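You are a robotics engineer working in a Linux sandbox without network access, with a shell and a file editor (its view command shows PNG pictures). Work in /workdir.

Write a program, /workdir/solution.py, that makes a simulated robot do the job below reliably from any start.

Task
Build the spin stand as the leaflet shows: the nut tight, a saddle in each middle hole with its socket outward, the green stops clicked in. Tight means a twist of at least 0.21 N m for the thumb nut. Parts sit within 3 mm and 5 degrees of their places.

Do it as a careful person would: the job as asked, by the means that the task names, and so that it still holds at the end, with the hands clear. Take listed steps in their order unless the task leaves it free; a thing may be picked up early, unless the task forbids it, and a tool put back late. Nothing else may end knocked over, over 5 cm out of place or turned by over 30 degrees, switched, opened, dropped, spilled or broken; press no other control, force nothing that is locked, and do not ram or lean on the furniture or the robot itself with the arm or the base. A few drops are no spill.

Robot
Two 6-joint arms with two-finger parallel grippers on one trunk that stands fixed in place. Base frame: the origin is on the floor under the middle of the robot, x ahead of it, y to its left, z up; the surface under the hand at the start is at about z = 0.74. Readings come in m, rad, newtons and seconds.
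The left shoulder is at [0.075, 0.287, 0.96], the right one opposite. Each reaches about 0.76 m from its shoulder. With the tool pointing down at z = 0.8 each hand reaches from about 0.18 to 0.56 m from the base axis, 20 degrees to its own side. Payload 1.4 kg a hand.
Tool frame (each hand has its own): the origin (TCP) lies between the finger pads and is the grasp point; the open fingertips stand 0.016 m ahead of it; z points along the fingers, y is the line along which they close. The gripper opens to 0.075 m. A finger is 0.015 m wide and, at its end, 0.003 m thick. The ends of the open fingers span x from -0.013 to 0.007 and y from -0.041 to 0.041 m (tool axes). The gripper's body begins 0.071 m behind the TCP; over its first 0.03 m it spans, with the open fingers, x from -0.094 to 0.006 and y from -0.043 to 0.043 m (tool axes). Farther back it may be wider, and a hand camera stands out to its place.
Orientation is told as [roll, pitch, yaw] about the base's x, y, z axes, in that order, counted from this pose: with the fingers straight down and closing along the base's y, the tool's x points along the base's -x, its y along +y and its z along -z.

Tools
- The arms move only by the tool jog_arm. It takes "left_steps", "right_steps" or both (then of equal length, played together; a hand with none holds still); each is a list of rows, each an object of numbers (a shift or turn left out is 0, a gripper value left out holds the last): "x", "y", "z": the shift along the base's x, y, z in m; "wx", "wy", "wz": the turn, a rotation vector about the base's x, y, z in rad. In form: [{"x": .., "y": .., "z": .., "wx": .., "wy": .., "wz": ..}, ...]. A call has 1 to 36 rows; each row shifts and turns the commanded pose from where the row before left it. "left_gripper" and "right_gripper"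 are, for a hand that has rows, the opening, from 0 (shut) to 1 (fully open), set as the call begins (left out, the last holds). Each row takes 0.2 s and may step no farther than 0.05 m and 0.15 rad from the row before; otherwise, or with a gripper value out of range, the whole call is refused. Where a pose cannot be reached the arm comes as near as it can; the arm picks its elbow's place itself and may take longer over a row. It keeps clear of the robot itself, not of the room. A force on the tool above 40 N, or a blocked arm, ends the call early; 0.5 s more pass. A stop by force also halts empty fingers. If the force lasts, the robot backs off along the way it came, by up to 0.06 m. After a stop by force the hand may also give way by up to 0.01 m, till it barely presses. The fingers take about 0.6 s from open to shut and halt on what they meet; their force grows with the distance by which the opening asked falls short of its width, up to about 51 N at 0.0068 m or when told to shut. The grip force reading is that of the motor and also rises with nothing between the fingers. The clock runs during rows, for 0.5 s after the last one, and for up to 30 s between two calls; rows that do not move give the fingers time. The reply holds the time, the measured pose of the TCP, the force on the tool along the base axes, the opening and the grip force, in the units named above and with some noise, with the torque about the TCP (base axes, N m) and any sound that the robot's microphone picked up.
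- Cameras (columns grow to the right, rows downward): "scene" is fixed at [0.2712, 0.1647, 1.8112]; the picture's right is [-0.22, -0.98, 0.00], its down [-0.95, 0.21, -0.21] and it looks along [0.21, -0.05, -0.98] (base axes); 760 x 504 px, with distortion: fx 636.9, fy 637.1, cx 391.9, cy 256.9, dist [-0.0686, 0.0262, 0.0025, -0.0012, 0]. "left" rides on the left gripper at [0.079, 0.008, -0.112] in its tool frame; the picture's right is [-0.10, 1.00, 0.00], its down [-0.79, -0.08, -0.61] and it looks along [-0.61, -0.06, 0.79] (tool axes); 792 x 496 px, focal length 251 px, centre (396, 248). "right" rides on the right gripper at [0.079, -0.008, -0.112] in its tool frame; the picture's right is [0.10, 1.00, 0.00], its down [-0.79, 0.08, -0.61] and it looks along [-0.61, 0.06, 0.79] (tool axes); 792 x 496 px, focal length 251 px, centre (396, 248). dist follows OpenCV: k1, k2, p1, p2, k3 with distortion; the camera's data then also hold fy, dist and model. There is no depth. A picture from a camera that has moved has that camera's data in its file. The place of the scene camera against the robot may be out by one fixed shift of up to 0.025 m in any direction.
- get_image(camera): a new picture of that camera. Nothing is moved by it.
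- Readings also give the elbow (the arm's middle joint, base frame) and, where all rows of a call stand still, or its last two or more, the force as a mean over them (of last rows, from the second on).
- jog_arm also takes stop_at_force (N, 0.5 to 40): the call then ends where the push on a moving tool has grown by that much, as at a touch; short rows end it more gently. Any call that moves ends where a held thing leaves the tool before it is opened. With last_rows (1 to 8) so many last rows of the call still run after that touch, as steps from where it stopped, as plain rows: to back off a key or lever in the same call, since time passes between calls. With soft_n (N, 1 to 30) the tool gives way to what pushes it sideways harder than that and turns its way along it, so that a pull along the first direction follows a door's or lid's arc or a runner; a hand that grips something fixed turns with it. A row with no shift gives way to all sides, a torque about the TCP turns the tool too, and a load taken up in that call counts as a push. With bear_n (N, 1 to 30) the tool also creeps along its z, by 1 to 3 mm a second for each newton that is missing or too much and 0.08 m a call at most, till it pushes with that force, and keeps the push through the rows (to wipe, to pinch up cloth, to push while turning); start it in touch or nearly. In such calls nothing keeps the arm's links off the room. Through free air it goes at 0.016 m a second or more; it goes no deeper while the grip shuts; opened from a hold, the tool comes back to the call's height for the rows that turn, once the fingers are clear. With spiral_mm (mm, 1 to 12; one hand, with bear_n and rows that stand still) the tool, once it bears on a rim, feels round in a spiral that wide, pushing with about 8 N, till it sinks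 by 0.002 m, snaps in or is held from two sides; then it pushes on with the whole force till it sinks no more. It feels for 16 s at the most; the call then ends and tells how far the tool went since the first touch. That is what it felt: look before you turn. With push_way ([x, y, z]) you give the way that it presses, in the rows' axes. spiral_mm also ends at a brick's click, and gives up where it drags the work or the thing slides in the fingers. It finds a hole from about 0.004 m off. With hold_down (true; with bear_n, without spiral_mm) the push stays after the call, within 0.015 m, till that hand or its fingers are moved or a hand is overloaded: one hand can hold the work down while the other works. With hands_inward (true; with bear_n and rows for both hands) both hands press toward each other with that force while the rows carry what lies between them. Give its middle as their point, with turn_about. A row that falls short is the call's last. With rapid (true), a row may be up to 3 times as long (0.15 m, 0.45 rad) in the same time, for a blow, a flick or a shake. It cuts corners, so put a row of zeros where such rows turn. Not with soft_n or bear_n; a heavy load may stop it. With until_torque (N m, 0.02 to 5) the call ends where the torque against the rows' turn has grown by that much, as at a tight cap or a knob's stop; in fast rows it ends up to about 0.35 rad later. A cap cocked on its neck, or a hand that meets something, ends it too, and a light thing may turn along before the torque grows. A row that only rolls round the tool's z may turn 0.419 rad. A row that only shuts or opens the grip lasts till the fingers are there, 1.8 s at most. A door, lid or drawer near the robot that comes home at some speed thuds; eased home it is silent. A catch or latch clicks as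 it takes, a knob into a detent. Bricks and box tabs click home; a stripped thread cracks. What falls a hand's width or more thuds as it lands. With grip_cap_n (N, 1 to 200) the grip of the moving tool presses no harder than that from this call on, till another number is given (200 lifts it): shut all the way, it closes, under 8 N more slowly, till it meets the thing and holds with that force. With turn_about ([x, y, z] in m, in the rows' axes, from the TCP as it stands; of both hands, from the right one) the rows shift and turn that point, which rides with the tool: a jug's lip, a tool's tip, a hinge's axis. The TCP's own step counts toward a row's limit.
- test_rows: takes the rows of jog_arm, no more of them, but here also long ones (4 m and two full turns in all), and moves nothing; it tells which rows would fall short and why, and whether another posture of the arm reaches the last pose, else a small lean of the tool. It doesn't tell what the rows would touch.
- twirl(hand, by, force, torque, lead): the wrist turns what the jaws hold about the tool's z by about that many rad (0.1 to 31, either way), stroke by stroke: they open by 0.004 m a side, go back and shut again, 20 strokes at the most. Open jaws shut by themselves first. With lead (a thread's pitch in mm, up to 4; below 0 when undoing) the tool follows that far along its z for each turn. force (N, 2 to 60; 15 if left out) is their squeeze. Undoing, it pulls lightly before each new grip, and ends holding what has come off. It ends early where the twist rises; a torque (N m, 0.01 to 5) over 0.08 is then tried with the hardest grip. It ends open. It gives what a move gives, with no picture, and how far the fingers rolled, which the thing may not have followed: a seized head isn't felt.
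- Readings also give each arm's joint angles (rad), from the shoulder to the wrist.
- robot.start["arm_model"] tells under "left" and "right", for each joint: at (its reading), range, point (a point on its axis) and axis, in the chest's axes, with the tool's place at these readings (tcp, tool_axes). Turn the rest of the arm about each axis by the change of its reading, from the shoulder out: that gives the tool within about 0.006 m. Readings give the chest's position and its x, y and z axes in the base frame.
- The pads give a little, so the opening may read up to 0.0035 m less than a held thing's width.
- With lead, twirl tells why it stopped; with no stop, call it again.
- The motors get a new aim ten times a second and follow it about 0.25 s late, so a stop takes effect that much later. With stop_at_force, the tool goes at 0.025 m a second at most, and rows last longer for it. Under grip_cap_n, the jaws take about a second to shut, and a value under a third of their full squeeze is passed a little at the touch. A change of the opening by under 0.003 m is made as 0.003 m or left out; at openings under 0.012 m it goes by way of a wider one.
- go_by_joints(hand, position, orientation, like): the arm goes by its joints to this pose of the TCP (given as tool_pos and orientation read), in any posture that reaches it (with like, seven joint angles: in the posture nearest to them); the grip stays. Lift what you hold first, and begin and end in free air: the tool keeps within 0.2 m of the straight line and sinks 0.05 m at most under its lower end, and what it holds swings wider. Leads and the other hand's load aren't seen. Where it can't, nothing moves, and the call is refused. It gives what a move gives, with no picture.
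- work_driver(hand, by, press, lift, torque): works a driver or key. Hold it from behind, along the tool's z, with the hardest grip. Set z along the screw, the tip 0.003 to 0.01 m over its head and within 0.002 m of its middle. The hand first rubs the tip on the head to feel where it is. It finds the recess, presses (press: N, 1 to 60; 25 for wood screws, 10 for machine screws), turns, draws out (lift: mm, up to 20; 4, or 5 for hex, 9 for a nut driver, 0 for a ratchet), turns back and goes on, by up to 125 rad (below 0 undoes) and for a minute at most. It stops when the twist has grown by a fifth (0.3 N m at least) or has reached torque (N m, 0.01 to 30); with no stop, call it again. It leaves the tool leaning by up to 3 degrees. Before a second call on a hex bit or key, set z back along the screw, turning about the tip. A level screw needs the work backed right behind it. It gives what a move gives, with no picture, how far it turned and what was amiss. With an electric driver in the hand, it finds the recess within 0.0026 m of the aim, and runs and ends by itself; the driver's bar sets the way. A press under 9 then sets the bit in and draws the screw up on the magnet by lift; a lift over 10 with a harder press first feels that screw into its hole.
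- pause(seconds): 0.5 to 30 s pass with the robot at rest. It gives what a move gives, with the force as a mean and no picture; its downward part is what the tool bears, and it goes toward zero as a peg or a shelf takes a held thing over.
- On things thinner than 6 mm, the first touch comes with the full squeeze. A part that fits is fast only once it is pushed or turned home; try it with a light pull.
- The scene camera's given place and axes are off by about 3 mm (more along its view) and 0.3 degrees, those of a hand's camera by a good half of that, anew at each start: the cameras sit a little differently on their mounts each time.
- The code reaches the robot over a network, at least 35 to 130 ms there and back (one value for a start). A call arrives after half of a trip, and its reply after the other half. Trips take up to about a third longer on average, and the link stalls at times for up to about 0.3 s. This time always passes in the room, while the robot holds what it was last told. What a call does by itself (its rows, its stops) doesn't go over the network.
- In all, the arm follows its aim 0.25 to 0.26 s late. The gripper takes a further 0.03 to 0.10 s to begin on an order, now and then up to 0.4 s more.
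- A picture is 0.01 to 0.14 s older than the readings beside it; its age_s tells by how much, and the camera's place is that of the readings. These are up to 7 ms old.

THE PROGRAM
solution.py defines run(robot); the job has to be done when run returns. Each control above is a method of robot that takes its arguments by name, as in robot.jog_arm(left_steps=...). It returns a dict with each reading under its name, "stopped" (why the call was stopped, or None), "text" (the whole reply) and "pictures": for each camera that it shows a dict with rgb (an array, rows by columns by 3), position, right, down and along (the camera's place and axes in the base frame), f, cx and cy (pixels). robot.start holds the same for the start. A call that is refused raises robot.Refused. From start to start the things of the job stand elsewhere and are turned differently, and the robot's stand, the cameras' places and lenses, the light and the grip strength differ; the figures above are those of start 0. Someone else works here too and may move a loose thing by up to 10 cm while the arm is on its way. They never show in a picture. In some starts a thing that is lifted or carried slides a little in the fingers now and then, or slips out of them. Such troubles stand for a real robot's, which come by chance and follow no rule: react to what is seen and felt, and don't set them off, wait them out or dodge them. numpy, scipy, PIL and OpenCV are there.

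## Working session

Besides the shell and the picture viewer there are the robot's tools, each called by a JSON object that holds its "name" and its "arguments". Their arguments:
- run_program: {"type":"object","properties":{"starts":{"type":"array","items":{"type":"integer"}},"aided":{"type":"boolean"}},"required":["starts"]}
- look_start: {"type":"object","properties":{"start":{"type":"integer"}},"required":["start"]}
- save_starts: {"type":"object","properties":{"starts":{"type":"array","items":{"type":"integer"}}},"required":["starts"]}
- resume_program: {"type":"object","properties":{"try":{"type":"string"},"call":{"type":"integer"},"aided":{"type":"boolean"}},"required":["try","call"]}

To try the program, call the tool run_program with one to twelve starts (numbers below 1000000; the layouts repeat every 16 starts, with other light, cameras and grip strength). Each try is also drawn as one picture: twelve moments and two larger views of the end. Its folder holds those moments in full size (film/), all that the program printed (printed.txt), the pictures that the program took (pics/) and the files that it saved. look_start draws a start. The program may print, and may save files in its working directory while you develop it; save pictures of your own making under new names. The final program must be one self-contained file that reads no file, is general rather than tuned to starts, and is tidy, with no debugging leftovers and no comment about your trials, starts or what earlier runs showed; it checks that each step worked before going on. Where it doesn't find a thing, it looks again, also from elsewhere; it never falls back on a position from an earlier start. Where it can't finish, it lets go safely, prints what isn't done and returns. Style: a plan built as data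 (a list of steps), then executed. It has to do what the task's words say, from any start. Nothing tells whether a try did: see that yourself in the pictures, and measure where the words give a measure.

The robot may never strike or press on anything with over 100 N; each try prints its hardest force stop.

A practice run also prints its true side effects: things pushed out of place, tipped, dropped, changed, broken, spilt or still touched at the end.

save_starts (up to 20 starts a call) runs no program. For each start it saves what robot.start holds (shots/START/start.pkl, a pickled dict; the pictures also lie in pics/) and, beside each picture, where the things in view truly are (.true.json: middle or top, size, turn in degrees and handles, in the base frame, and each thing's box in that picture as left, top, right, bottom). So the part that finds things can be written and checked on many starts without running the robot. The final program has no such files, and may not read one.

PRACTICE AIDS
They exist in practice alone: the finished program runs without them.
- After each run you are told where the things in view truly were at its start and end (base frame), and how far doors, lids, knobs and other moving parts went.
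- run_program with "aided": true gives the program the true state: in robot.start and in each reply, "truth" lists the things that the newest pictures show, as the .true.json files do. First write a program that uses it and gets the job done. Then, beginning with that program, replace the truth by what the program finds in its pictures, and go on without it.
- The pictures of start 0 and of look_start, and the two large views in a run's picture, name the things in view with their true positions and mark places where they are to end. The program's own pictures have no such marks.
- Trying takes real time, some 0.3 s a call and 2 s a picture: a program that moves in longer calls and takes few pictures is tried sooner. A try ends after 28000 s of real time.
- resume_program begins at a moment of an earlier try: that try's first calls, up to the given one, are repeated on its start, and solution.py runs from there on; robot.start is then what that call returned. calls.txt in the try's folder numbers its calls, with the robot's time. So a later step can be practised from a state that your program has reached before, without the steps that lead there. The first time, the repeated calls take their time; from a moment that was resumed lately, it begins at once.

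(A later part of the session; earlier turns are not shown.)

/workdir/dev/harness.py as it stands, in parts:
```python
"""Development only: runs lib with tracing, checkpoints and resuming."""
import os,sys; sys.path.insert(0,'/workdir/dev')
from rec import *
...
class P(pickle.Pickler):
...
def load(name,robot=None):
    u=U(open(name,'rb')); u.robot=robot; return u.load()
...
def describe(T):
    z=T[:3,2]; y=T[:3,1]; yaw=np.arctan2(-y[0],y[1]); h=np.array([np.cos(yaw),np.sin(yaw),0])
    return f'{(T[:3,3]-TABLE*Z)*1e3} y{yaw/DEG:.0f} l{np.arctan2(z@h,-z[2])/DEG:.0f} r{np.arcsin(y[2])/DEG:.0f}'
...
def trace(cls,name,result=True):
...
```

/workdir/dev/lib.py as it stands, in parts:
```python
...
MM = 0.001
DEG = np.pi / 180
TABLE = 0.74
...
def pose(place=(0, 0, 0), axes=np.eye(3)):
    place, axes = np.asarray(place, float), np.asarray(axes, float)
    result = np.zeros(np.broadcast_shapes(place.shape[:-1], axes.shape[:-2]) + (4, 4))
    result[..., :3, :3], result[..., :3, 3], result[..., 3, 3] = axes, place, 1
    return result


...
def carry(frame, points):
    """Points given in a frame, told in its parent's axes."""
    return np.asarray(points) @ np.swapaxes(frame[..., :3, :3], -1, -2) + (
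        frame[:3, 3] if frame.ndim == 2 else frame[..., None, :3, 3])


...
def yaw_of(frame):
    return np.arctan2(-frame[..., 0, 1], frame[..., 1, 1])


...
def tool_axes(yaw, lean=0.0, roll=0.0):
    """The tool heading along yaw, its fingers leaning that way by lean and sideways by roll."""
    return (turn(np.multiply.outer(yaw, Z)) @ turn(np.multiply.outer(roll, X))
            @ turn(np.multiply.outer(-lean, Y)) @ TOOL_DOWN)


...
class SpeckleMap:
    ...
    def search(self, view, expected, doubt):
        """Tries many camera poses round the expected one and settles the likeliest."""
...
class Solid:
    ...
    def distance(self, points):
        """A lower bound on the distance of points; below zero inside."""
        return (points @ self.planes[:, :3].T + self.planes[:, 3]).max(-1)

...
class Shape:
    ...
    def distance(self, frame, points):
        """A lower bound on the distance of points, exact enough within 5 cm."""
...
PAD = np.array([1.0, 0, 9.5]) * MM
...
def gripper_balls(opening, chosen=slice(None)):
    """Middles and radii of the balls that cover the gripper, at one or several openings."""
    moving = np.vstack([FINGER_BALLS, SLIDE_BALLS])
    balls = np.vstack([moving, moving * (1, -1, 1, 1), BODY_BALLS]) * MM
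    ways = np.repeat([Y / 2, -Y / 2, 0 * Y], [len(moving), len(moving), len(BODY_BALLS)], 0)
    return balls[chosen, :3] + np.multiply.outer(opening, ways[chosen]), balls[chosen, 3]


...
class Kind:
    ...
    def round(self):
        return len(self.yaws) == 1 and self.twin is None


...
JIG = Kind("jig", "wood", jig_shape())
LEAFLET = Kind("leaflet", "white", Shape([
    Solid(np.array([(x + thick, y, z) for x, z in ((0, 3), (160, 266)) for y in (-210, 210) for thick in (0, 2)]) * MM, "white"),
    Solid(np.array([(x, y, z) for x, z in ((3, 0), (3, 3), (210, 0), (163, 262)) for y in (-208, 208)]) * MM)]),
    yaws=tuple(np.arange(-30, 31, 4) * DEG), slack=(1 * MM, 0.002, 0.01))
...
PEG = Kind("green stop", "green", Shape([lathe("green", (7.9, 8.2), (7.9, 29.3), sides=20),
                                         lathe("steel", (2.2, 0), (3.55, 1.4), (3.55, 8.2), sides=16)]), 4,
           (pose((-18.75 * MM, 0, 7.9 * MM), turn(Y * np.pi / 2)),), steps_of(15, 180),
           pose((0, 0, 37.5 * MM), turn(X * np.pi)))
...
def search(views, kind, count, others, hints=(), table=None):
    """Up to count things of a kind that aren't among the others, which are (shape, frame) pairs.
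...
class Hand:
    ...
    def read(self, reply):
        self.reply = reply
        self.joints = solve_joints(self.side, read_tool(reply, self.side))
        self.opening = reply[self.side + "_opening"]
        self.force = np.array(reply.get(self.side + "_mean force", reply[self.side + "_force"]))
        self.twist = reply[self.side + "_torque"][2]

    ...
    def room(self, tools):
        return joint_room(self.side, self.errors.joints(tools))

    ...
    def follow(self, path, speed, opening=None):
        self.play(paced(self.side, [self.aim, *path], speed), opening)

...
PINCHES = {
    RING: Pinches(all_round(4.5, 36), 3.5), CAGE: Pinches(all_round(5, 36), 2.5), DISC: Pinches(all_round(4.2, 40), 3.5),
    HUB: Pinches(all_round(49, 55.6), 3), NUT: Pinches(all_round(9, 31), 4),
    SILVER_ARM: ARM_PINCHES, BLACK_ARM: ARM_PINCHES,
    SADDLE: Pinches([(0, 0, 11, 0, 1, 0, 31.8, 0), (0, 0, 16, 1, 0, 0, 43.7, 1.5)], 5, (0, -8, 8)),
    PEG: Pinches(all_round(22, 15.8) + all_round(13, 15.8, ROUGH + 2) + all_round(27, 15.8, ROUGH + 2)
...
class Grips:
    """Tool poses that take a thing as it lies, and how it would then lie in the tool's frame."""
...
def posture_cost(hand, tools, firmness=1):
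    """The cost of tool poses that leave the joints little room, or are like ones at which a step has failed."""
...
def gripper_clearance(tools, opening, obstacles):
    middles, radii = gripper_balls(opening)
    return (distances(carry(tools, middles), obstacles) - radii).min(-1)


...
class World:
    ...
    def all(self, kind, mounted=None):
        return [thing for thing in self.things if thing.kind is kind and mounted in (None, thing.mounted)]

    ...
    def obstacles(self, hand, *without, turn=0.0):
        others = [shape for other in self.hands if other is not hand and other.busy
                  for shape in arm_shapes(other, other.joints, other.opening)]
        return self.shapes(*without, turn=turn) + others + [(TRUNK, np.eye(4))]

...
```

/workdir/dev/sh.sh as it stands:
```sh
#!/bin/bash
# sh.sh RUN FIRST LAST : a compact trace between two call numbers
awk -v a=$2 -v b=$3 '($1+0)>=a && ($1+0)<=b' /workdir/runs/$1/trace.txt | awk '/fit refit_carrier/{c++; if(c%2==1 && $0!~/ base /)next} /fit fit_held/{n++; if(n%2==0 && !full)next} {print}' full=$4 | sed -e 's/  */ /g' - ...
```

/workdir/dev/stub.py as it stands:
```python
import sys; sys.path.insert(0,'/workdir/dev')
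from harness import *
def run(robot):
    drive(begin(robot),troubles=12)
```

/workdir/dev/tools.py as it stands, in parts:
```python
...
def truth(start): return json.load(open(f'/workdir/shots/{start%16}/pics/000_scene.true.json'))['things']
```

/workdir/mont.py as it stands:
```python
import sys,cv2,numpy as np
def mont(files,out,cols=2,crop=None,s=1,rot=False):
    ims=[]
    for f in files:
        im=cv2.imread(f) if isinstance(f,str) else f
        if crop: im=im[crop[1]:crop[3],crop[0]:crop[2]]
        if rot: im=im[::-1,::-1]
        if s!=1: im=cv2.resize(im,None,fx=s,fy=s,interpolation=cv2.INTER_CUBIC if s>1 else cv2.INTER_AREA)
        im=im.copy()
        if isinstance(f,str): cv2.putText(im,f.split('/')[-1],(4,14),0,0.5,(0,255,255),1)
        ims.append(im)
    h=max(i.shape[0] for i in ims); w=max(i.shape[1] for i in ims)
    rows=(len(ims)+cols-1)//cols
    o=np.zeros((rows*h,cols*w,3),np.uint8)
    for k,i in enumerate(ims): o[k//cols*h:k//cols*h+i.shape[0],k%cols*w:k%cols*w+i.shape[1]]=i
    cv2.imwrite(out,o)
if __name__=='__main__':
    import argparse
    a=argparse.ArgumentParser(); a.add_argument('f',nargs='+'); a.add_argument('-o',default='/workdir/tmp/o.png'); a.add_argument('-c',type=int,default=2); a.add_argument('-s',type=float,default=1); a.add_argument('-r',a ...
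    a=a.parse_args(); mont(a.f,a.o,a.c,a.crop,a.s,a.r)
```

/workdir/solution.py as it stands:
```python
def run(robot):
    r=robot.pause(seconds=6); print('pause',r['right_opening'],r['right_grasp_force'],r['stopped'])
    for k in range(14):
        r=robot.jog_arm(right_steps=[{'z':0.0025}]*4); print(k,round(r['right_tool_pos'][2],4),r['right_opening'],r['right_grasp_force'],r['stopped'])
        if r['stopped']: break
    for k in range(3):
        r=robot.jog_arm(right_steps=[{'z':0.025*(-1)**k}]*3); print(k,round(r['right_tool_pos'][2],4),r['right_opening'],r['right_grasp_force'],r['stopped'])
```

{"name": "resume_program", "arguments": {"try": "030_start63", "call": 253}}

```text
start 63: the program ran to its end; ended at 437 s after 8 calls; force stops 0; side effects: none; picture: runs/031_start63/film.png
truly, at the start (base frame, m): bearing ring middle [0.483, -0.065, 0.76], turned -90.0 degrees; ball cage middle [0.553, -0.065, 0.761], turned -90.0 degrees; bearing ring middle [0.483, -0.135, 0.76], turned -90.0 degrees; red hub middle [0.453, 0.43, 0.778], turned -19.0 degrees; silver arm middle [0.628, 0.228, 0.757], turned -90.0 degrees; black arm middle [0.628, -0.108, 0.757], turned -90.0 degrees; clamp disc middle [0.553, -0.135, 0.76], turned -90.0 degrees; yellow saddle middle [0.34, 0.211, 0.749], turned -71.0 degrees; yellow saddle middle [0.338, 0.326, 0.749], turned -32.0 degrees; yellow saddle middle [0.53, 0.196, 0.749], turned 22.0 degrees; yellow saddle middle [0.539, 0.295, 0.749], turned 64.0 degrees; thumb nut middle [0.299, 0.035, 0.746], turned -72.0 degrees; green stop peg middle [0.299, -0.178, 0.748], turned -132.0 degrees; green stop peg middle [0.478, -0.254, 0.748], turned -44.0 degrees; green stop peg middle [0.689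, -0.146, 0.748], turned 43.0 degrees; green stop peg middle [0.432, -0.086, 0.748], turned -103.0 degrees
truly, at the end (base frame, m): bearing ring middle [0.458, 0.06, 0.772], turned -50.0 degrees; ball cage middle [0.458, 0.06, 0.777], turned -73.0 degrees; bearing ring middle [0.458, 0.06, 0.782], turned 0.0 degrees; red hub middle [0.458, 0.06, 0.822], turned -162.0 degrees; silver arm middle [0.457, 0.061, 0.839], turned 109.0 degrees; black arm middle [0.443, -0.352, 0.745], turned -41.0 degrees; clamp disc middle [0.553, -0.135, 0.76], turned -90.0 degrees; yellow saddle middle [0.34, 0.211, 0.749], turned -71.0 degrees; yellow saddle middle [0.338, 0.326, 0.749], turned -32.0 degrees; yellow saddle middle [0.53, 0.196, 0.749], turned 22.0 degrees; yellow saddle middle [0.539, 0.295, 0.749], turned 64.0 degrees; thumb nut middle [0.299, 0.035, 0.746], turned -72.0 degrees; green stop peg middle [0.299, -0.178, 0.748], turned -132.0 degrees; green stop peg middle [0.478, -0.254, 0.748], turned -44.0 degrees; green stop peg middle [0.689, -0.146, 0.748], turned 43.0 degrees; green stop peg middle [0.358, -0.381, 0.748], turned 150.0 degrees
pause 0.0216 60.1 None
0 0.7879 0.0216 59.7 None
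1 0.798 0.0216 59.9 None
2 0.8083 0.0216 59.5 None
3 0.8179 0.0 46.0 stopped in row 4 (right hand): the held thing left the tool; the commanded pose is now the measured one
0 0.8922 0.0 45.8 None
1 0.82 0.0 45.9 None
2 0.8933 0.0 45.9 None
```

```bash
cd /workdir && cp dev/stub.py solution.py && cat dev/plansim.py && ls shots/13 && python3 - <<'E'
import json
for s in (1,6,8,13,14,15):
    import glob
    f=sorted(glob.glob(f'/workdir/shots/{s}/**/*scene*.true.json',recursive=True))[0]
    d=json.load(open(f)); 
    d=d if isinstance(d,list) else d.get('things',d)
    print(s,[(t['name'][:10],t.get('middle') or t.get('top'),t.get('turn') or t.get('turn_deg')) for t in d if ('peg' in t['name'] and (t.get('middle') or t.get('top'))[0]>0.62) or 'leaf' in t['name'] or 'base' in t['name']])
E
```

```text
from tools import *
class FakeHand(Hand):
    def __init__(s,side,eye):
        s.side=side; s.outward=1 if side=='left' else -1; s.errors=ArmErrors(side,eye); s.load=s.held=s.width=None; s.busy=False; s.setbacks=[]; s.opening=0.075
        s.aim=s.joints=s.errors.joints(pose((0.2,0.5*s.outward,0.98),tool_axes(0.6*s.outward)))
KN={'yellow saddle':SADDLE,'green stop peg':PEG,**{k.name:k for k in PARTS}}
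def world(start):
    st=pickle.load(open(f'/workdir/shots/{start%16}/start.pkl','rb'))
    H=[FakeHand(h,inverse(read_tool(st,h))@View(st['pictures'][h]).told) for h in ('left','right')]
    W=World(H); T=truth(start)
    disc=[t for t in T if t['name']=='clamp disc'][0]['centre']
    b=np.array([disc[0]-0.095, disc[1]+0.195,TABLE])
    W.things=[Thing(BASE,pose(b)),Thing(JIG,pose(b)),Thing(LEAFLET,pose(b+(0.25,0,0)))]
    W.table=box(None,(200,850),(-520,600),(0,2000))
    for t in T:
        k=KN[t['name']]; F=flat_pose((0,0,0),t['yaw']*DEG)
        if k is PEG: F=F@k.poses[0]
        if k in (SILVER_ARM,BLACK_ARM): F=F@pose(axes=turn(Y*0))
        F[:3,3]+=np.array(t['centre'])-carry(F,k.shape.middle); W.things.append(Thing(k,F))
    return W
def describe(T):
    z=T[:3,2]; head=T[:3,0]; y=T[:3,1]; yaw=np.arctan2(-y[0],y[1]); h=np.array([np.cos(yaw),np.sin(yaw),0])
    return f'y{yaw/DEG:.0f} l{np.arctan2(z@h,-z[2])/DEG:.0f} r{np.arcsin(y[2])/DEG:.0f}'
SEATS=[LOWER_RING_SEAT,CAGE_SEAT,UPPER_RING_SEAT,HUB_SEAT,SILVER_SEAT,BLACK_SEAT,DISC_SEAT,NUT_SEAT]+[SADDLE_SEAT]*4+[PEG_SEAT]*4
if __name__=='__main__':
  for start in map(int,sys.argv[1:]):
    W=world(start); out=[]; T0=time.process_time()
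    for seat in (SADDLE_SEAT,PEG_SEAT):
        while (m:=W.early_move(seat)):
            h,t=m.hand,m.thing; spots,costs=m.spots; h.load,h.held,h.width=t,m.held,m.width
            i,gap=W.choose_frame(h,spots,ON_TABLE,costs); h.load=None; old=t.middle; t.frame=spots[i]; t.detours+=3
            out.append(f'E:{t.kind.name[:3]}{m.cost:.1f}')
    for seat in SEATS:
        for attempt in range(8):
            try: m=W.next_move(seat)
            except Trouble: m=None; break
            h,t=m.hand,m.thing
            if h is None:
                try: t.frame=plan_drag(W,t)[2][-1]; out.append('DRAG')
                except Exception: m=None; break
            elif m.turn:
                out.append(f'T{m.turn/DEG:.0f}'+('' if next(W.rotor_grips(W.hands,m.turn),None) else '!!')); W.turn_rotor(m.turn)
            elif m.spots:
                spots,costs=m.spots; h.load,h.held,h.width=t,m.held,m.width
                i,gap=W.choose_frame(h,spots,ON_TABLE,costs); h.load=None; old=t.middle; t.frame=spots[i]; t.detours+=3
                out.append(f'A:{t.kind.name[:3]}{m.cost:.1f}')
            else: break
        frames=np.array([c.frame@p for c,p in W.free_seats(seat)])
        if m is None or m.turn or m.spots:
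            t=W.all(seat.kind,False)[0]; out.append(f'{seat.kind.name}: NONE {t.place.round(3)}'); t.frame=frames[0]; t.mounted=True; continue
        h.load,h.held,h.width=t,m.held,m.width
        i,gap=W.choose_frame(h,frames,seat); h.load=None; t.frame=frames[i]; t.mounted=True
        T=frames[i]@inverse(m.held)
        out.append(f'{seat.kind.name[:3]}{m.cost:.1f}'+(f'[{describe(m.tool)}>{describe(T)} rm{h.room(m.tool):.2f},{h.room(T):.2f}]' if m.cost>5 or seat is PEG_SEAT else '')+(f'g{gap*1e3:.0f}' if gap else ''))
        if seat is NUT_SEAT:
            a,b,c=W.plan_screwing(); out.append(f'screw{len(c)*4}')
    print(start,W.axis[:2].round(2),f'{time.process_time()-T0:.0f}s',' '.join(out),flush=True)
pics
start.pklTraceback (most recent call last):
  File "<stdin>", line 7, in <module>
TypeError: 'NoneType' object is not subscriptable
```

View /workdir/runs/030_start61/film.png

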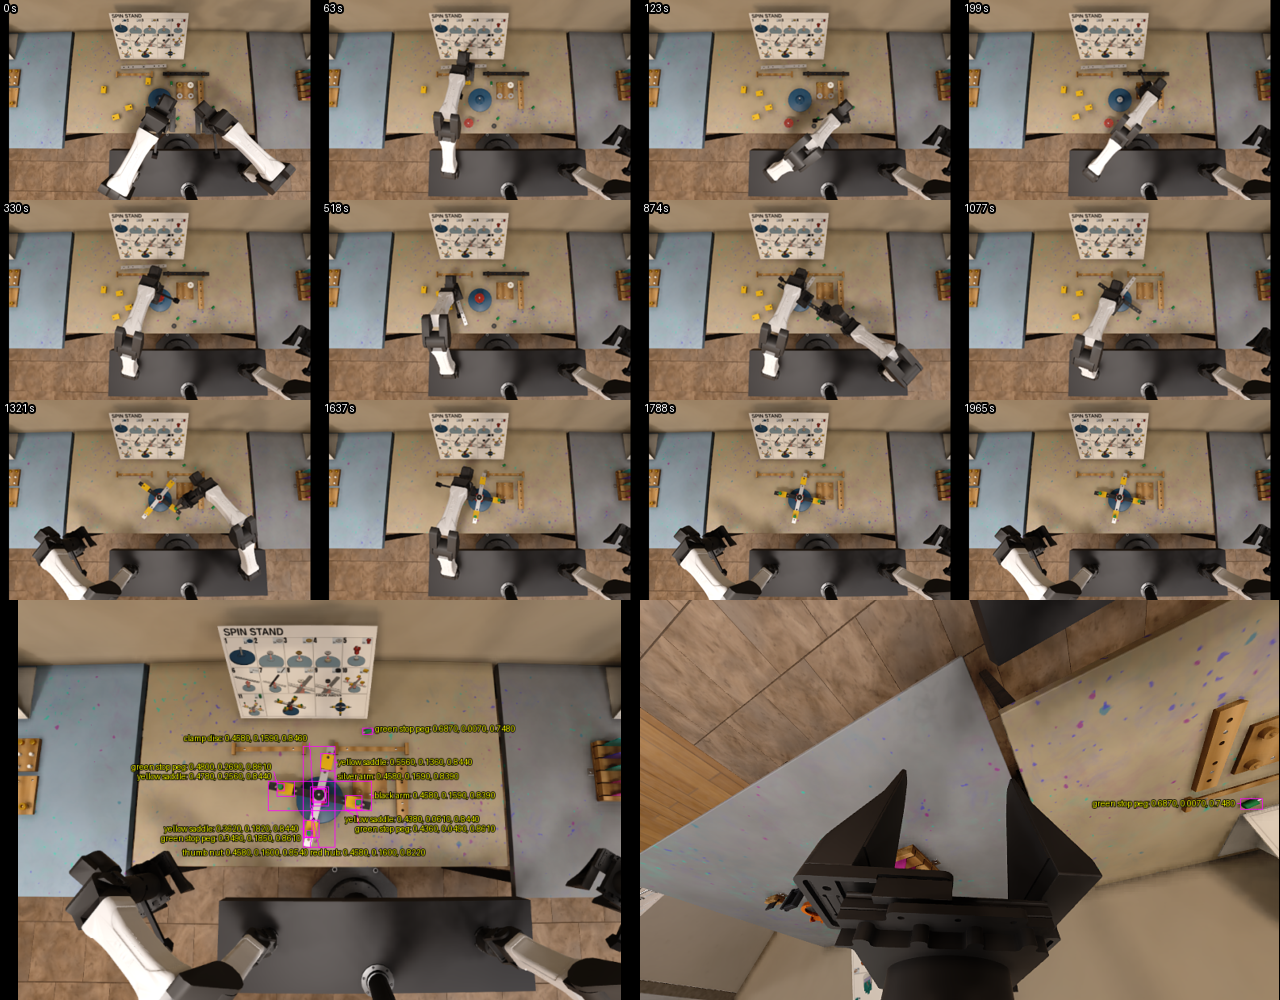

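```bash
cd /workdir && cat > tmp/a.py <<'E'
import sys; sys.path.insert(0,'/workdir/dev')
from harness import *
B=load('/workdir/runs/030_start61/state_t4.pkl'); W=B.world
L=W.all(LEAFLET)[0]; print(L.place*1e3,yaw_of(L.frame)/DEG, W.axis*1e3)
t=W.all(PEG,False)[0]; print(t.middle*1e3,t.frame[:3,2]*100)
h=W.hands[1]
g=Grips(t,PINCHES[PEG],True); prices=g.cost+posture_cost(h,g.tools); us=np.argsort(prices)[:np.isfinite(prices).sum()]
for i in us[:12]:
    m,r=gripper_balls(g.width[i]+6*MM); P=carry(g.tools[i],m)
    print(describe(g.tools[i]),int(g.width[i]*1e3),f'rm{h.room(g.tools[i]):.2f}',[(o.kind.name[:3],round((o.kind.shape.distance(o.frame,P)-r).min()*1e3,1)) for o in W.things if o.kind in (JIG,LEAFLET)],round((P[:,2]-r-TABLE).min()*1e3,1))
# fingertip reach
axes = tool_axes(*(values.ravel() * DEG for values in np.meshgrid(np.arange(-180, 180, 5), np.arange(-60, 75, 5), np.arange(-50, 55, 5))))
tools=pose(t.middle-axes@PAD,axes); rm=h.room(tools); print((rm>0.04).sum(),rm.max())
ok=np.flatnonzero(rm>0.04); cl=gripper_clearance(tools[ok],0.024,W.obstacles(h,t))
for i in ok[np.argsort(-cl)[:10]]: print(describe(tools[i]),rm[i].round(2)*100,cl[list(ok).index(i)]*1e3)
E
python3 tmp/a.py; python3 - <<'E'
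import sys; sys.path.insert(0,'/workdir/dev')
from tools import *
for s in range(16):
    print(s,[(t['name'][:6],np.round(t['centre'][:2],3).tolist(),t['yaw']) for t in truth(s) if 'arm' not in t['name'] and t['centre'][0]>0.63])
E
```

```text
[738.6 209.1 741.2] 0.16700341697185347 [466.0 159.5 739.9]
[696.6   3.7 747.4] [ 42.6 -90.5   0.0]
[690.3   0.8  14.1] y25 l52 r-0 29 rm0.10 [('jig', np.float64(-11.3)), ('lea', np.float64(25.0))] -0.4
[691.1  -0.4  14.1] y37 l52 r-0 29 rm0.08 [('jig', np.float64(-12.2)), ('lea', np.float64(22.6))] -0.4
[689.9   2.1  14.1] y13 l52 r-0 29 rm0.07 [('jig', np.float64(-18.2)), ('lea', np.float64(28.1))] -0.4
[695.1  -8.7  13.6] y80 l52 r-30 15 rm0.14 [('jig', np.float64(-1.5)), ('lea', np.float64(22.6))] -6.2
[695.0  -8.1  14.0] y80 l48 r-30 15 rm0.11 [('jig', np.float64(1.6)), ('lea', np.float64(22.6))] -6.2
[695.3  -9.2  13.2] y80 l56 r-30 15 rm0.16 [('jig', np.float64(0.7)), ('lea', np.float64(22.7))] -6.2
[692.4  -2.9  13.6] y-30 l52 r30 15 rm0.13 [('jig', np.float64(-6.3)), ('lea', np.float64(28.0))] -6.2
[692.7  -3.3  14.0] y-30 l48 r30 15 rm0.10 [('jig', np.float64(-4.4)), ('lea', np.float64(27.7))] -6.2
[692.1  -2.4  13.2] y-30 l56 r30 15 rm0.15 [('jig', np.float64(-9.5)), ('lea', np.float64(27.8))] -6.2
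[694.9  -7.6  14.3] y80 l44 r-30 15 rm0.07 [('jig', np.float64(10.7)), ('lea', np.float64(22.6))] -6.2
[693.1  -3.8  14.3] y-30 l44 r30 15 rm0.07 [('jig', np.float64(-0.3)), ('lea', np.float64(27.5))] -6.2
[692.7  -3.3  14.0] y150 l-36 r-30 15 rm0.05 [('jig', np.float64(-12.1)), ('lea', np.float64(27.0))] -6.5
2657 0.34230055339984117
[690.4   1.7  14.4] y-5 l47 r20 4.0 -3.42463188737724
[690.6   1.1  14.4] y-0 l47 r20 5.0 -3.42463188737724
[691.1   0.2  14.4] y55 l47 r-20 5.0 -3.42463188737724
[690.8   0.7  14.4] y50 l47 r-20 4.0 -3.42463188737724
[689.9   2.5  14.2] y-0 l50 r10 4.0 -4.124723227411285
[690.3   1.1  14.2] y50 l48 r-25 9.0 -4.35781097425786
[690.3   1.1  14.2] y-5 l48 r25 11.0 -4.35781097425786
[690.9   0.0  14.2] y60 l48 r-25 11.0 -4.35781097425786
[690.6   0.5  14.2] y55 l48 r-25 11.0 -4.35781097425786
[691.2  -0.5  14.2] y65 l48 r-25 11.0 -4.35781097425786
0 []
1 [('green ', [0.665, -0.006], -152.0), ('green ', [0.664, -0.203], 101.0)]
2 []
3 []
4 []
5 []
6 [('green ', [0.674, -0.003], 5.0)]
7 []
8 [('green ', [0.691, -0.16], -173.0), ('green ', [0.704, -0.243], -90.0)]
9 []
10 []
11 []
12 []
13 [('green ', [0.687, 0.007], 113.0)]
14 [('green ', [0.665, -0.225], 127.0)]
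15 [('green ', [0.689, -0.146], 43.0)]
```

```bash
cd /workdir && grep -E "search (bearing|silver|red)" runs/030_start55/trace.txt | cut -c1-130 | head -14; dev/sh.sh 030_start55 205 241 | grep -vE "sink|glide" | cut -c1-120 | head -40
```

```text
  29  search red hub 1 red hub@[369 286   0] q0.55
  29  search silver arm 1 silver arm@[670 254   0] q0.58
  29  search bearing ring 2 bearing ring@[480 -71  18] q0.53
 120  search red hub 1 red hub@[368 286   0] q0.53
 120  search silver arm 1 silver arm@[670 254   0] q0.62
 120  search bearing ring 1 bearing ring@[ 480 -142   18] q0.63
 177  search red hub 1 red hub@[322 351   0] q0.59
 177  search silver arm 1 silver arm@[670 254   1] q0.56
 267  search silver arm 1 silver arm@[664 343   0] q0.59
 322  search silver arm 1 silver arm@[722  54  11] q0.60
 366  search silver arm 1 silver arm@[634 420   0] q0.51
 205 lk 20/23 sd0.52 tool [455.1 54.2 104.4] y69 l-0 r0
 205 H red hub q0.60 n410 d[-0.1 -0.6 0.3]mm [-0.3 0.1 0.6]deg
 205 C base q0.52 n356 d[0.1 -0.1 0.1]mm [0.1 0.0 -0.0]deg
 205 -> True
 205 let_go left 0.007
 206 let_go.set_opening l rows1 trail[0.4 -1.7 2.2] F[-2.4 1.4 1.4] open62.9
 207 check_seated left red hub@[455 54 44] 0.0055 red hub@[455 54 44]
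 208 lk 18/21 sd0.57 tool [456.7 52.0 127.5] y69 l-0 r0
 208 C red hub q0.60 n356 d[-0.1 -0.1 0.3]mm [-0.1 -0.0 -0.7]deg
 208 offset_of . red hub@[455 54 44] .
 208 fit fit_mounted red hub q0.61 n362 d[0.2 -1.2 1.6]mm [-0.7 -0.5 -0.1]deg
 208 fit fit_mounted red hub q0.58 n367 d[0.2 -1.4 -4.9]mm [-0.6 -0.6 0.0]deg
 208 -> [0.2 -1.2 1.6]mm [-0.7 -0.5 -0.1]deg
 208 === state m4 at call 208 cpu 79
 208 === step 7 the silver arm
 208 mount silver arm
 208 fetch silver arm
 208 drag silver arm@[670 254 1]
 208 reach [left silver arm@[670 254 1] [653.0 391.5 25.0] y120 l-0 r-25 open0 turn0 c0.0]
 208 go left [623.7 374.6 97.5] y120 l-0 r-25 0
 209 travel.follow l rows3 trail[3.1 -3.4 -3.1] F[1.0 0.4 -2.9] open62.9
 210 travel.follow l rows12 trail[-3.0 -5.4 1.2] F[-1.2 -0.3 2.2] open0.0
 210 align left . [1.0 0.0 9.5] 2
 211 lk 31/45 sd0.66 tool [620.8 368.9 98.3] y119 l-1 r-24
 211 L silver arm q0.49 n284 d[-0.4 0.4 0.2]mm [0.1 -0.0 -0.1]deg
 213 lk 24/36 sd0.64 tool [652.1 394.4 35.4] y121 l0 r-26
 213 L silver arm q0.65 n361 d[0.6 -0.3 0.1]mm [0.1 -0.0 0.3]deg
 215 lk 23/36 sd0.63 tool [649.9 388.7 33.8] y120 l0 r-25
 215 L silver arm q0.61 n356 d[0.1 0.1 -0.0]mm [0.1 -0.1 0.0]deg
 217 lk 24/36 sd0.60 tool [648.1 389.0 30.6] y120 l0 r-25
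 217 L silver arm q0.62 n352 d[0.2 0.3 -0.0]mm [0.1 -0.1 0.0]deg
 217 -> [649.4 389.9 33.4] y120 l0 r-25
 219 drag.press l rows10 trail[12.6 -5.2 9.5] F[-7.0 -4.3 5.3] open0.0
 220 lk 23/39 sd0.56 tool [652.4 415.5 25.9] y119 l-1 r-25
 220 L silver arm q0.55 n362 d[-0.2 -7.5 0.1]mm [0.1 -0.1 -1.2]deg
 221 drag.press l rows8 trail[13.4 -4.0 10.3] F[-6.7 -4.4 5.7] open0.0
 222 lk 21/34 sd0.49 tool [648.2 457.7 26.3] y120 l-2 r-25
 222 L silver arm q0.51 n362 d[0.5 -1.0 -0.2]mm [0.0 -0.0 -1.0]deg
 223 drag.press l rows8 trail[13.7 -3.7 11.0] F[-3.6 -4.4 5.2] open0.0
 224 lk 18/35 sd0.47 tool [645.3 495.1 26.2] y120 l-2 r-25
```

```bash
cd /workdir && dev/sh.sh 030_start55 224 241 | grep -vE "sink|glide| lk " | cut -c1-120 | head -24; echo ...; dev/sh.sh 030_start55 267 294 | grep -vE "sink|glide|search" | cut -c1-120 | tail -28; grep -E "search leaflet" runs/030_start55/trace.txt | cut -c1-130
```

```text
 224 L silver arm q0.40 n351 d[0.9 6.2 0.1]mm [0.0 -0.0 -1.1]deg
 225 drag.press l rows9 trail[11.5 -5.2 3.3] F[9.3 2.2 0.3] open0.0
 226 L silver arm q0.36 n358 d[5.6 2.8 -0.7]mm [-0.1 -0.0 -3.6]deg
 226 L silver arm q0.38 n348 d[7.9 -1.8 -7.0]mm [-1.1 -0.1 -4.0]deg
 227 drag.press l rows6 trail[1.1 -1.8 -0.3] F[5.0 4.0 2.9] open0.0
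 229 L silver arm q0.37 n291 d[0.4 -0.1 -0.3]mm [-0.0 -0.0 -0.1]deg
 229 L silver arm q0.39 n285 d[4.0 13.0 -12.1]mm [-1.3 -0.1 -0.6]deg
 229 drag silver arm@[663 391 -1]
 229 reach [left silver arm@[663 391 -1] [652.4 521.7 23.9] y135 l-11 r-25 open0 turn0 c0.0]
 229 go left [628.5 497.8 96.4] y135 l-11 r-25 0
 230 travel.follow l rows4 trail[-1.7 0.1 -5.6] F[8.1 2.7 -1.7] open0.0
 230 align left . [1.0 0.0 9.5] 2
 231 L silver arm q0.43 n374 d[-0.9 -0.1 0.0]mm [0.0 -0.0 0.1]deg
 233 L silver arm q0.66 n308 d[-0.7 0.2 0.2]mm [0.0 0.0 -0.0]deg
 235 L silver arm q0.68 n292 d[0.0 -0.2 0.2]mm [0.0 -0.0 0.0]deg
 235 -> [648.3 519.1 31.4] y135 l-11 r-25
 237 drag.press l rows14 trail[11.6 0.8 4.6] F[8.0 1.8 -1.4] open0.0
 238 L silver arm q0.02 n361 d[5.2 -2.0 0.0]mm [0.0 0.0 0.3]deg
 238 L silver arm q0.41 n352 d[15.7 -4.4 -9.7]mm [-0.4 -0.1 -9.9]deg
 239 drag.press l rows6 trail[2.1 -0.8 0.6] F[-4.3 -1.9 1.2] open0.0
 241 L silver arm q0.43 n301 d[0.7 -2.4 -0.1]mm [-0.0 -0.0 -0.0]deg
 241 drag silver arm@[667 385 -11]
 241 TROUBLE the silver arm lies out of reach
 241 === state t3 at call 241 cpu 105
...
 281 lk 19/38 sd0.58 tool [605.0 520.9 73.8] y120 l-3 r-27
 281 L silver arm q0.41 n289 d[-0.5 0.8 0.0]mm [0.1 -0.0 -0.9]deg
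 281 drag silver arm@[667 396 1]
 281 reach [left silver arm@[667 396 1] [648.2 472.3 25.6] y-75 l-0 r25 open0 turn0 c0.0]
 281 go left [615.6 463.6 98.1] y-75 l-0 r25 0
 282 travel.follow l rows27 trail[1.9 -3.8 -5.8] F[8.0 2.1 -2.3] open0.0
 282 align left . [1.0 0.0 9.5] 2
 283 lk 27/43 sd0.71 tool [615.6 462.2 91.8] y-74 l-0 r24
 283 L silver arm q0.47 n250 d[-0.3 -0.3 0.1]mm [0.0 -0.0 0.5]deg
 285 lk 20/37 sd0.65 tool [642.5 473.6 42.4] y-75 l-1 r25
 285 L silver arm q0.53 n250 d[0.3 0.1 0.0]mm [-0.0 -0.0 0.1]deg
 287 lk 19/34 sd0.60 tool [644.6 471.0 35.1] y-75 l-0 r25
 287 L silver arm q0.48 n266 d[0.0 -0.1 0.0]mm [-0.0 -0.0 -0.0]deg
 287 -> [644.2 471.0 33.0] y-74 l0 r25
 289 drag.press l rows14 trail[19.9 2.5 9.0] F[5.9 -0.3 3.5] open0.0
 290 lk 21/37 sd0.63 tool [625.4 474.7 26.3] y-77 l1 r27
 290 L silver arm q0.54 n266 d[4.2 -3.8 0.1]mm [0.0 -0.0 -1.4]deg
 291 drag.press l rows11 trail[21.2 2.4 8.7] F[5.9 -1.1 3.6] open0.0
 292 lk 25/41 sd0.58 tool [586.0 487.3 26.0] y-77 l1 r27
 292 L silver arm q0.51 n260 d[8.4 -2.1 0.0]mm [0.0 -0.0 -2.8]deg
 293 drag.press l rows14 trail[11.3 0.9 0.9] F[6.4 0.8 -1.2] open0.0
 294 lk 28/44 sd0.54 tool [561.5 490.2 16.6] y-76 l1 r24
 294 L silver arm q0.03 n277 d[-4.1 -2.4 -0.0]mm [0.0 0.0 -1.4]deg
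 294 L silver arm q0.31 n326 d[23.8 -7.3 -4.4]mm [-4.3 -2.5 -8.7]deg
 294 TROUBLE the silver arm is not where it was
 294 === state t4 at call 294 cpu 133
 294 === step 0 freeing the hands
 294 free_hands
  29  search leaflet 1 leaflet@[717  70   1] q0.64
 120  search leaflet 1 leaflet@[716  70   1] q0.59
 177  search leaflet 1 leaflet@[717  70   1] q0.64
 267  search leaflet 1 leaflet@[713  73   3] q0.59
 322  search leaflet 1 leaflet@[719  68  -4] q0.60
 366  search leaflet 1 leaflet@[723  69   0] q0.58
 770  search leaflet 1 leaflet@[722  69   0] q0.54
1003   search leaflet 1 leaflet@[723  69   0] q0.61
```

```bash
cd /workdir && dev/sh.sh 030_start55 733 744 | cut -c1-130 | tail -16; echo ...; dev/sh.sh 030_start59 1034 1044 | cut -c1-130 | tail -16; echo; dev/sh.sh 030_start63 505 518 | grep -v sink | cut -c1-130 | tail -12; echo;  dev/sh.sh 030_start61 647 660 | grep -v sink| cut -c1-130 | tail -12
```

```text
 739 L green stop q0.89 n61 d[-0.1 -0.0 0.0]mm [0.0 -0.0 -0.0]deg
 739 L green stop q0.58 n93 d[-0.1 -0.0 0.0]mm [0.0 -0.0 -0.0]deg
 740 sink r rows10 trail[-0.6 1.0 -0.1] F[-0.4 0.0 2.6] open29.4
 741 lk 20/35 sd0.32 tool [374.1 -155.9 34.0] y29 l44 r1
 741 L green stop q0.85 n60 d[-0.1 -0.1 0.0]mm [0.0 -0.0 0.0]deg
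 741 L green stop q0.55 n91 d[-0.1 -0.0 0.0]mm [0.0 -0.0 -0.1]deg
 742 sink r rows10 trail[-0.3 0.4 -0.5] F[0.4 0.2 4.1] open29.4
 743 lk 19/34 sd0.32 tool [373.9 -157.2 33.4] y29 l44 r-0
 743 L green stop q0.88 n59 d[-0.1 -0.0 0.0]mm [0.0 -0.0 0.0]deg
 743 L green stop q0.55 n90 d[-0.1 -0.0 0.0]mm [0.0 -0.0 -0.0]deg
 743 -> [373.1 -157.5 34.2] y29 l44 r-0
 744 glide r rows8 trail[-1.0 -1.0 0.4] F[-9.3 -4.2 18.3] open29.4
 744 TROUBLE a finger came down on something at the green stop
 744 === state t6 at call 744 cpu 233
 744 === step 0 freeing the hands
 744 free_hands
...
1039 L green stop q0.77 n69 d[0.4 0.4 0.0]mm [-0.0 0.0 0.6]deg
1039 L green stop q0.51 n92 d[0.6 0.1 0.0]mm [-0.0 0.0 0.4]deg
1040 sink r rows15 trail[0.0 1.6 0.7] F[-1.7 -0.7 2.6] open30.2
1041 lk 20/26 sd0.36 tool [384.1 -133.3 40.6] y17 l45 r10
1041 L green stop q0.73 n64 d[0.1 -0.2 0.0]mm [0.0 -0.0 -0.4]deg
1041 L green stop q0.51 n96 d[0.1 0.1 0.0]mm [0.0 -0.0 -0.4]deg
1042 sink r rows10 trail[0.2 -0.4 -0.5] F[0.6 -0.4 3.0] open30.2
1043 lk 22/27 sd0.31 tool [384.6 -137.9 36.0] y14 l44 r10
1043 L green stop q0.77 n61 d[-0.1 0.2 0.0]mm [0.0 -0.0 0.6]deg
1043 L green stop q0.50 n95 d[-0.0 -0.1 0.0]mm [0.0 -0.0 0.4]deg
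1043 -> [383.8 -138.2 36.2] y14 l44 r10
1044 glide r rows8 trail[-0.5 -2.0 1.4] F[-10.6 -4.9 20.0] open30.2
1044 TROUBLE a finger came down on something at the green stop
1044 === state t7 at call 1044 cpu 190
1044 === step 0 freeing the hands
1044 free_hands

 516 take.set_opening l rows1 trail[1.0 -0.4 -0.2] F[-1.6 -0.4 1.9] open31.3
 516 find_grip left [-4.2 0.0 -720.8] y-180 l-28 r0
 517 lk 10/12 sd0.56 tool [343.2 217.0 18.8] y108 l-28 r0
 517 H saddle q0.84 n107 d[-0.2 -0.2 0.2]mm [0.0 -0.0 0.1]deg
 517 -> [-3.8 -0.1 -721.8] y-180 l-28 r-0
 518 glide l rows5 trail[1.8 -0.2 -0.8] F[0.4 -0.6 -2.7] open31.3
 518 -> left
 518 TROUBLE the saddle can't be set down as it is held
 518 === state t3 at call 518 cpu 95
 518 === step 0 freeing the hands
 518 free_hands
 518 put_down left arr(2268, 4, 4) arr(2268,)

 658 take.set_opening r rows1 trail[0.8 2.6 0.4] F[-2.5 -3.8 8.5] open14.2
 658 find_grip right [-14.8 0.0 -715.2] y180 l-46 r-0
 659 lk 14/17 sd0.41 tool [331.4 -65.2 16.2] y100 l44 r0
 659 H green stop q0.82 n45 d[1.5 1.1 0.0]mm [0.0 0.0 -0.5]deg
 659 -> [-12.8 -0.0 -716.2] y180 l-46 r-0
 660 glide r rows5 trail[2.1 1.1 -2.9] F[0.2 0.6 -3.6] open14.2
 660 -> right
 660 TROUBLE the green stop can't be set down as it is held
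 660 === state t1 at call 660 cpu 100
 660 === step 0 freeing the hands
 660 free_hands
 660 put_down right arr(3050, 4, 4) arr(3050,)
```

```bash
cd /workdir && python3 - <<'E'
import glob,re,numpy as np
rows=[]
for f in sorted(glob.glob('runs/0[23]*/trace.txt')):
    if f<'runs/029': continue
    L=open(f).read().split('\n'); cand=None
    for i,l in enumerate(L):
        m=re.search(r'\btake \[(\w+) ([a-z ]+)@\[([^\]]*)\] \[([^\]]*)\] y(\S+) l(\S+) r(\S+)',l)
        if m: cand=m
        m=re.search(r'glide_to.follow.*trail\[([^\]]*)\] F\[([^\]]*)\]',l)
        if m and cand:
            F=np.array(m.group(2).split(),float); t=np.array(m.group(1).split(),float)
            rows.append((F[2],f[5:-10],l.split()[0],cand.group(1)[0],cand.group(2),np.array(cand.group(4).split(),float).round(),cand.group(5),cand.group(6),cand.group(7),t,F)); cand=None
print(len(rows))
for r in sorted(rows,key=lambda r:-r[0])[:22]: print(*r[1:])
E
```

```text
342
030_start59 1044 r green stop [ 382. -134.   16.] 14 44 10 [-0.5 -2.   1.4] [-10.6  -4.9  20. ]
030_start55 744 r green stop [ 373. -158.   15.] 29 44 -0 [-1.  -1.   0.4] [-9.3 -4.2 18.3]
029_start41 723 l green stop [379.  87.  18.] 73 -17 -20 [-4.2  0.5  3.1] [-5.9 10.5 16.6]
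030_start59 1092 r green stop [ 381. -132.   15.] 14 52 -10 [-0.  -1.1  1.3] [-10.   -2.8  15.5]
030_start56 579 r green stop [ 350. -376.   16.] -50 44 -10 [-0.3 -0.4  2.9] [-3.9  3.4 13.4]
030_start51 597 r green stop [306.  47.  17.] 70 44 10 [ 0.5 -1.2  0.9] [-3.7 -8.5 13.2]
030_start63 672 r green stop [ 355. -397.   15.] 60 44 0 [-0.1  1.1  1.6] [-3.4  0.9  9.5]
029_start34 314 r black arm [ 486. -279.   16.] 20 40 0 [-1.6 -0.6  0. ] [-9.1 -0.4  9.2]
030_start51 640 r green stop [287. -69.  16.] 61 44 10 [ 1.3 -0.1  1.4] [-1.9 -4.7  9.2]
030_start61 657 r green stop [332. -69.  15.] 100 44 0 [-1.   1.4  0.2] [-0.7 -2.4  8.5]
030_start61 745 l green stop [341.  52.  16.] -44 44 -0 [-0.5 -0.   0.6] [-3.3  4.5  8.5]
030_start61 814 l green stop [328. -81.  15.] -80 44 0 [-1.1 -0.3  0.3] [-1.7  4.6  8.5]
030_start58 394 r black arm [ 523. -420.   16.] 0 36 0 [-1.1 -0.8  1.2] [-5.1  2.3  8.3]
030_start53 653 l green stop [384. -74.  15.] -6 44 -0 [0.1 0.8 1.2] [-4.4  7.7  8.1]
030_start62 755 r green stop [ 355. -398.   15.] 60 44 0 [-0.5  0.4  1.7] [-2.2 -0.2  8. ]
030_start58 187 l silver arm [652. 286.  26.] 101 -4 -20 [-2.5 -2.1  0.9] [2.5 1.6 7.8]
030_start61 292 l silver arm [597. 540.  19.] 136 -8 -15 [-0.4 -2.3  2.8] [-11.3  -5.6   7.8]
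029_start33 639 l green stop [311. -89.  17.] -66 44 -10 [-0.4  0.3  2.5] [0.6 3.6 7.7]
029_start46 627 r green stop [ 505. -428.   15.] 60 44 0 [-2.2  1.6  1.3] [-6.9  2.9  7.7]
030_start63 250 r black arm [ 432. -345.   18.] -40 24 0 [-0.7 -0.8 -0.2] [-4.   0.2  7.6]
029_start37 245 r black arm [ 675. -272.   19.] -117 -12 15 [-1.7 -0.7  2.5] [-12.8   0.7   7.5]
030_start59 895 r green stop [ 590. -446.   15.] -22 44 0 [-2.5  0.7 -0.3] [-5.4  1.4  7.5]
```

```bash
cd /workdir && dev/sh.sh 030_start61 826 840 | grep -v "sink\| lk " | cut -c1-130 | tail -24; grep -E "search green" runs/030_start61/trace.txt | cut -c1-150| sed -n 2,5p; echo ...; dev/sh.sh 030_start51 233 252 | grep -v "sink\| lk " | cut -c1-130 | tail -32
```

```text
 832 click.press l rows10 trail[4.6 -6.9 13.4] F[3.0 2.8 3.9] open14.2
 833 click.press l rows6 trail[3.3 -3.5 3.2] F[-0.3 1.1 -1.8] open14.2
 833 -> False
 834 glide l rows5 trail[-0.2 -0.9 -2.5] F[4.6 3.2 -1.5] open14.2
 835 offset_of . saddle@[476 258 95] .
 835 fit fit_mounted saddle q0.67 n80 d[3.7 -0.1 3.0]mm [-0.3 0.1 -2.0]deg
 835 fit fit_mounted saddle q0.67 n81 d[3.6 0.4 -2.3]mm [0.3 -0.0 -2.0]deg
 835 -> [0.0 0.3 3.0]mm [-0.3 0.1 0.2]deg
 836 plug_in.press l rows6 trail[2.2 -3.9 10.4] F[1.4 2.3 5.7] open14.2
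 837 plug_in.press l rows6 trail[0.5 -0.5 0.4] F[-2.4 -0.6 0.2] open14.2
 837 -> True
 837 let_go left 0.018
 838 let_go.set_opening l rows1 trail[0.3 -0.7 0.3] F[1.0 0.6 -0.1] open34.2
 839 glide l rows5 trail[0.5 -1.3 -3.2] F[0.7 0.6 -3.3] open34.2
 839 check_seated left green stop@[477 271 105] 0.009 saddle@[476 258 95]
 840 C saddle q0.61 n83 d[-0.3 -0.8 0.1]mm [0.0 0.0 0.0]deg
 840 offset_of . green stop@[483 270 105] .
 840 fit fit_mounted green stop q0.09 n35 d[0.3 0.2 -0.2]mm [-0.1 0.2 -0.0]deg
 840 fit fit_mounted green stop q0.08 n48 d[-0.1 -0.8 0.8]mm [0.5 0.0 -0.2]deg
 840 -> [1000.0 1000.0 1000.0]mm [57.3 57.3 57.3]deg
 840 TROUBLE the green stop doesn't sit right
 840 === state t2 at call 840 cpu 130
 840 === step 0 freeing the hands
 840 free_hands
 694  search green stop 4 green stop@[ 498 -248    8] q0.75 green stop@[ 403 -168    8] q0.72 green stop@[361  33   8] q0.72 green stop@[691  17   7] 
 866  search green stop 2 green stop@[483 265 114] q0.63 green stop@[691  17   7] q0.54
 920  search green stop 1 green stop@[690  17   7] q0.72
 945  search green stop 1 green stop@[690  17   8] q0.75
...
 233 H black arm q0.86 n330 d[-0.1 -0.0 0.1]mm [0.1 0.2 0.2]deg
 233 C silver arm q0.73 n424 d[0.2 -0.3 0.7]mm [0.0 -0.0 0.0]deg
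 235 H black arm q0.77 n320 d[0.0 -0.8 -1.3]mm [-1.9 0.9 -0.4]deg
 235 C silver arm q0.70 n429 d[0.2 -0.2 0.8]mm [0.0 -0.0 -0.0]deg
 237 H black arm q0.79 n316 d[0.1 -0.7 -1.3]mm [-1.8 1.0 -0.4]deg
 237 C silver arm q0.70 n426 d[0.1 -0.2 0.6]mm [0.1 0.0 0.0]deg
 237 -> [453.9 38.6 139.1] y58 l26 r-0
 237 slip_on right [453.9 38.6 139.1] y58 l26 r-0 black arm silver arm@[466 58 94] [0.0 0.0 -740.0] y-90 l180 r0 0.0085
 238 glide r rows9 trail[3.8 3.7 6.0] F[1.7 1.4 10.9] open21.0
 239 H black arm q0.79 n319 d[0.1 -0.8 -1.3]mm [-1.9 1.0 -0.4]deg
 239 C silver arm q0.73 n425 d[0.2 0.2 0.4]mm [0.0 0.0 0.0]deg
 240 slip_on.feel_down r rows2 trail[9.4 1.0 6.2] F[-1.8 -1.6 5.2] open21.0
 241 slip_on.feel_down r rows6 trail[0.0 0.0 0.0] F[0.0 -1.3 2.6] open21.0 stopped=stopped in row 2 (right hand): the force on the
 242 H black arm q0.78 n318 d[0.1 -0.7 -1.2]mm [-1.8 0.9 -0.4]deg
 242 C silver arm q0.70 n432 d[0.0 0.4 0.8]mm [0.0 0.0 0.0]deg
 242 -> False
 243 glide r rows6 trail[-1.7 -1.0 -5.8] F[-0.4 -0.5 -4.0] open21.0
 243 SURPRISE the black arm has missed its place
 243 set_down right black arm silver arm@[466 58 94] [0.0 0.0 -740.0] y-90 l180 r0 0.0085 0
 243 go right [453.8 39.1 150.0] y57 l24 r-0 0.021
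 244 travel.follow r rows3 trail[-0.2 -0.4 0.0] F[-6.9 -6.2 -2.3] open21.0
 244 align right . [-13.7 0.1 25.3] 3
 245 H black arm q0.77 n317 d[0.0 -0.8 -1.3]mm [-1.7 1.0 -0.4]deg
 245 C silver arm q0.74 n420 d[-0.3 0.3 0.8]mm [0.0 -0.1 -0.0]deg
 247 H black arm q0.79 n320 d[0.0 -0.7 -1.3]mm [-1.8 1.0 -0.4]deg
 247 C silver arm q0.71 n431 d[-0.1 -0.2 0.7]mm [0.0 -0.0 -0.0]deg
 249 H black arm q0.77 n318 d[0.1 -0.7 -1.1]mm [-1.7 1.0 -0.4]deg
 249 C silver arm q0.70 n422 d[0.1 -0.3 0.7]mm [0.0 -0.0 0.0]deg
 251 H black arm q0.77 n319 d[0.1 -0.7 -1.0]mm [-1.6 1.0 -0.4]deg
 251 C silver arm q0.71 n427 d[0.1 -0.1 0.8]mm [0.0 -0.0 0.0]deg
```

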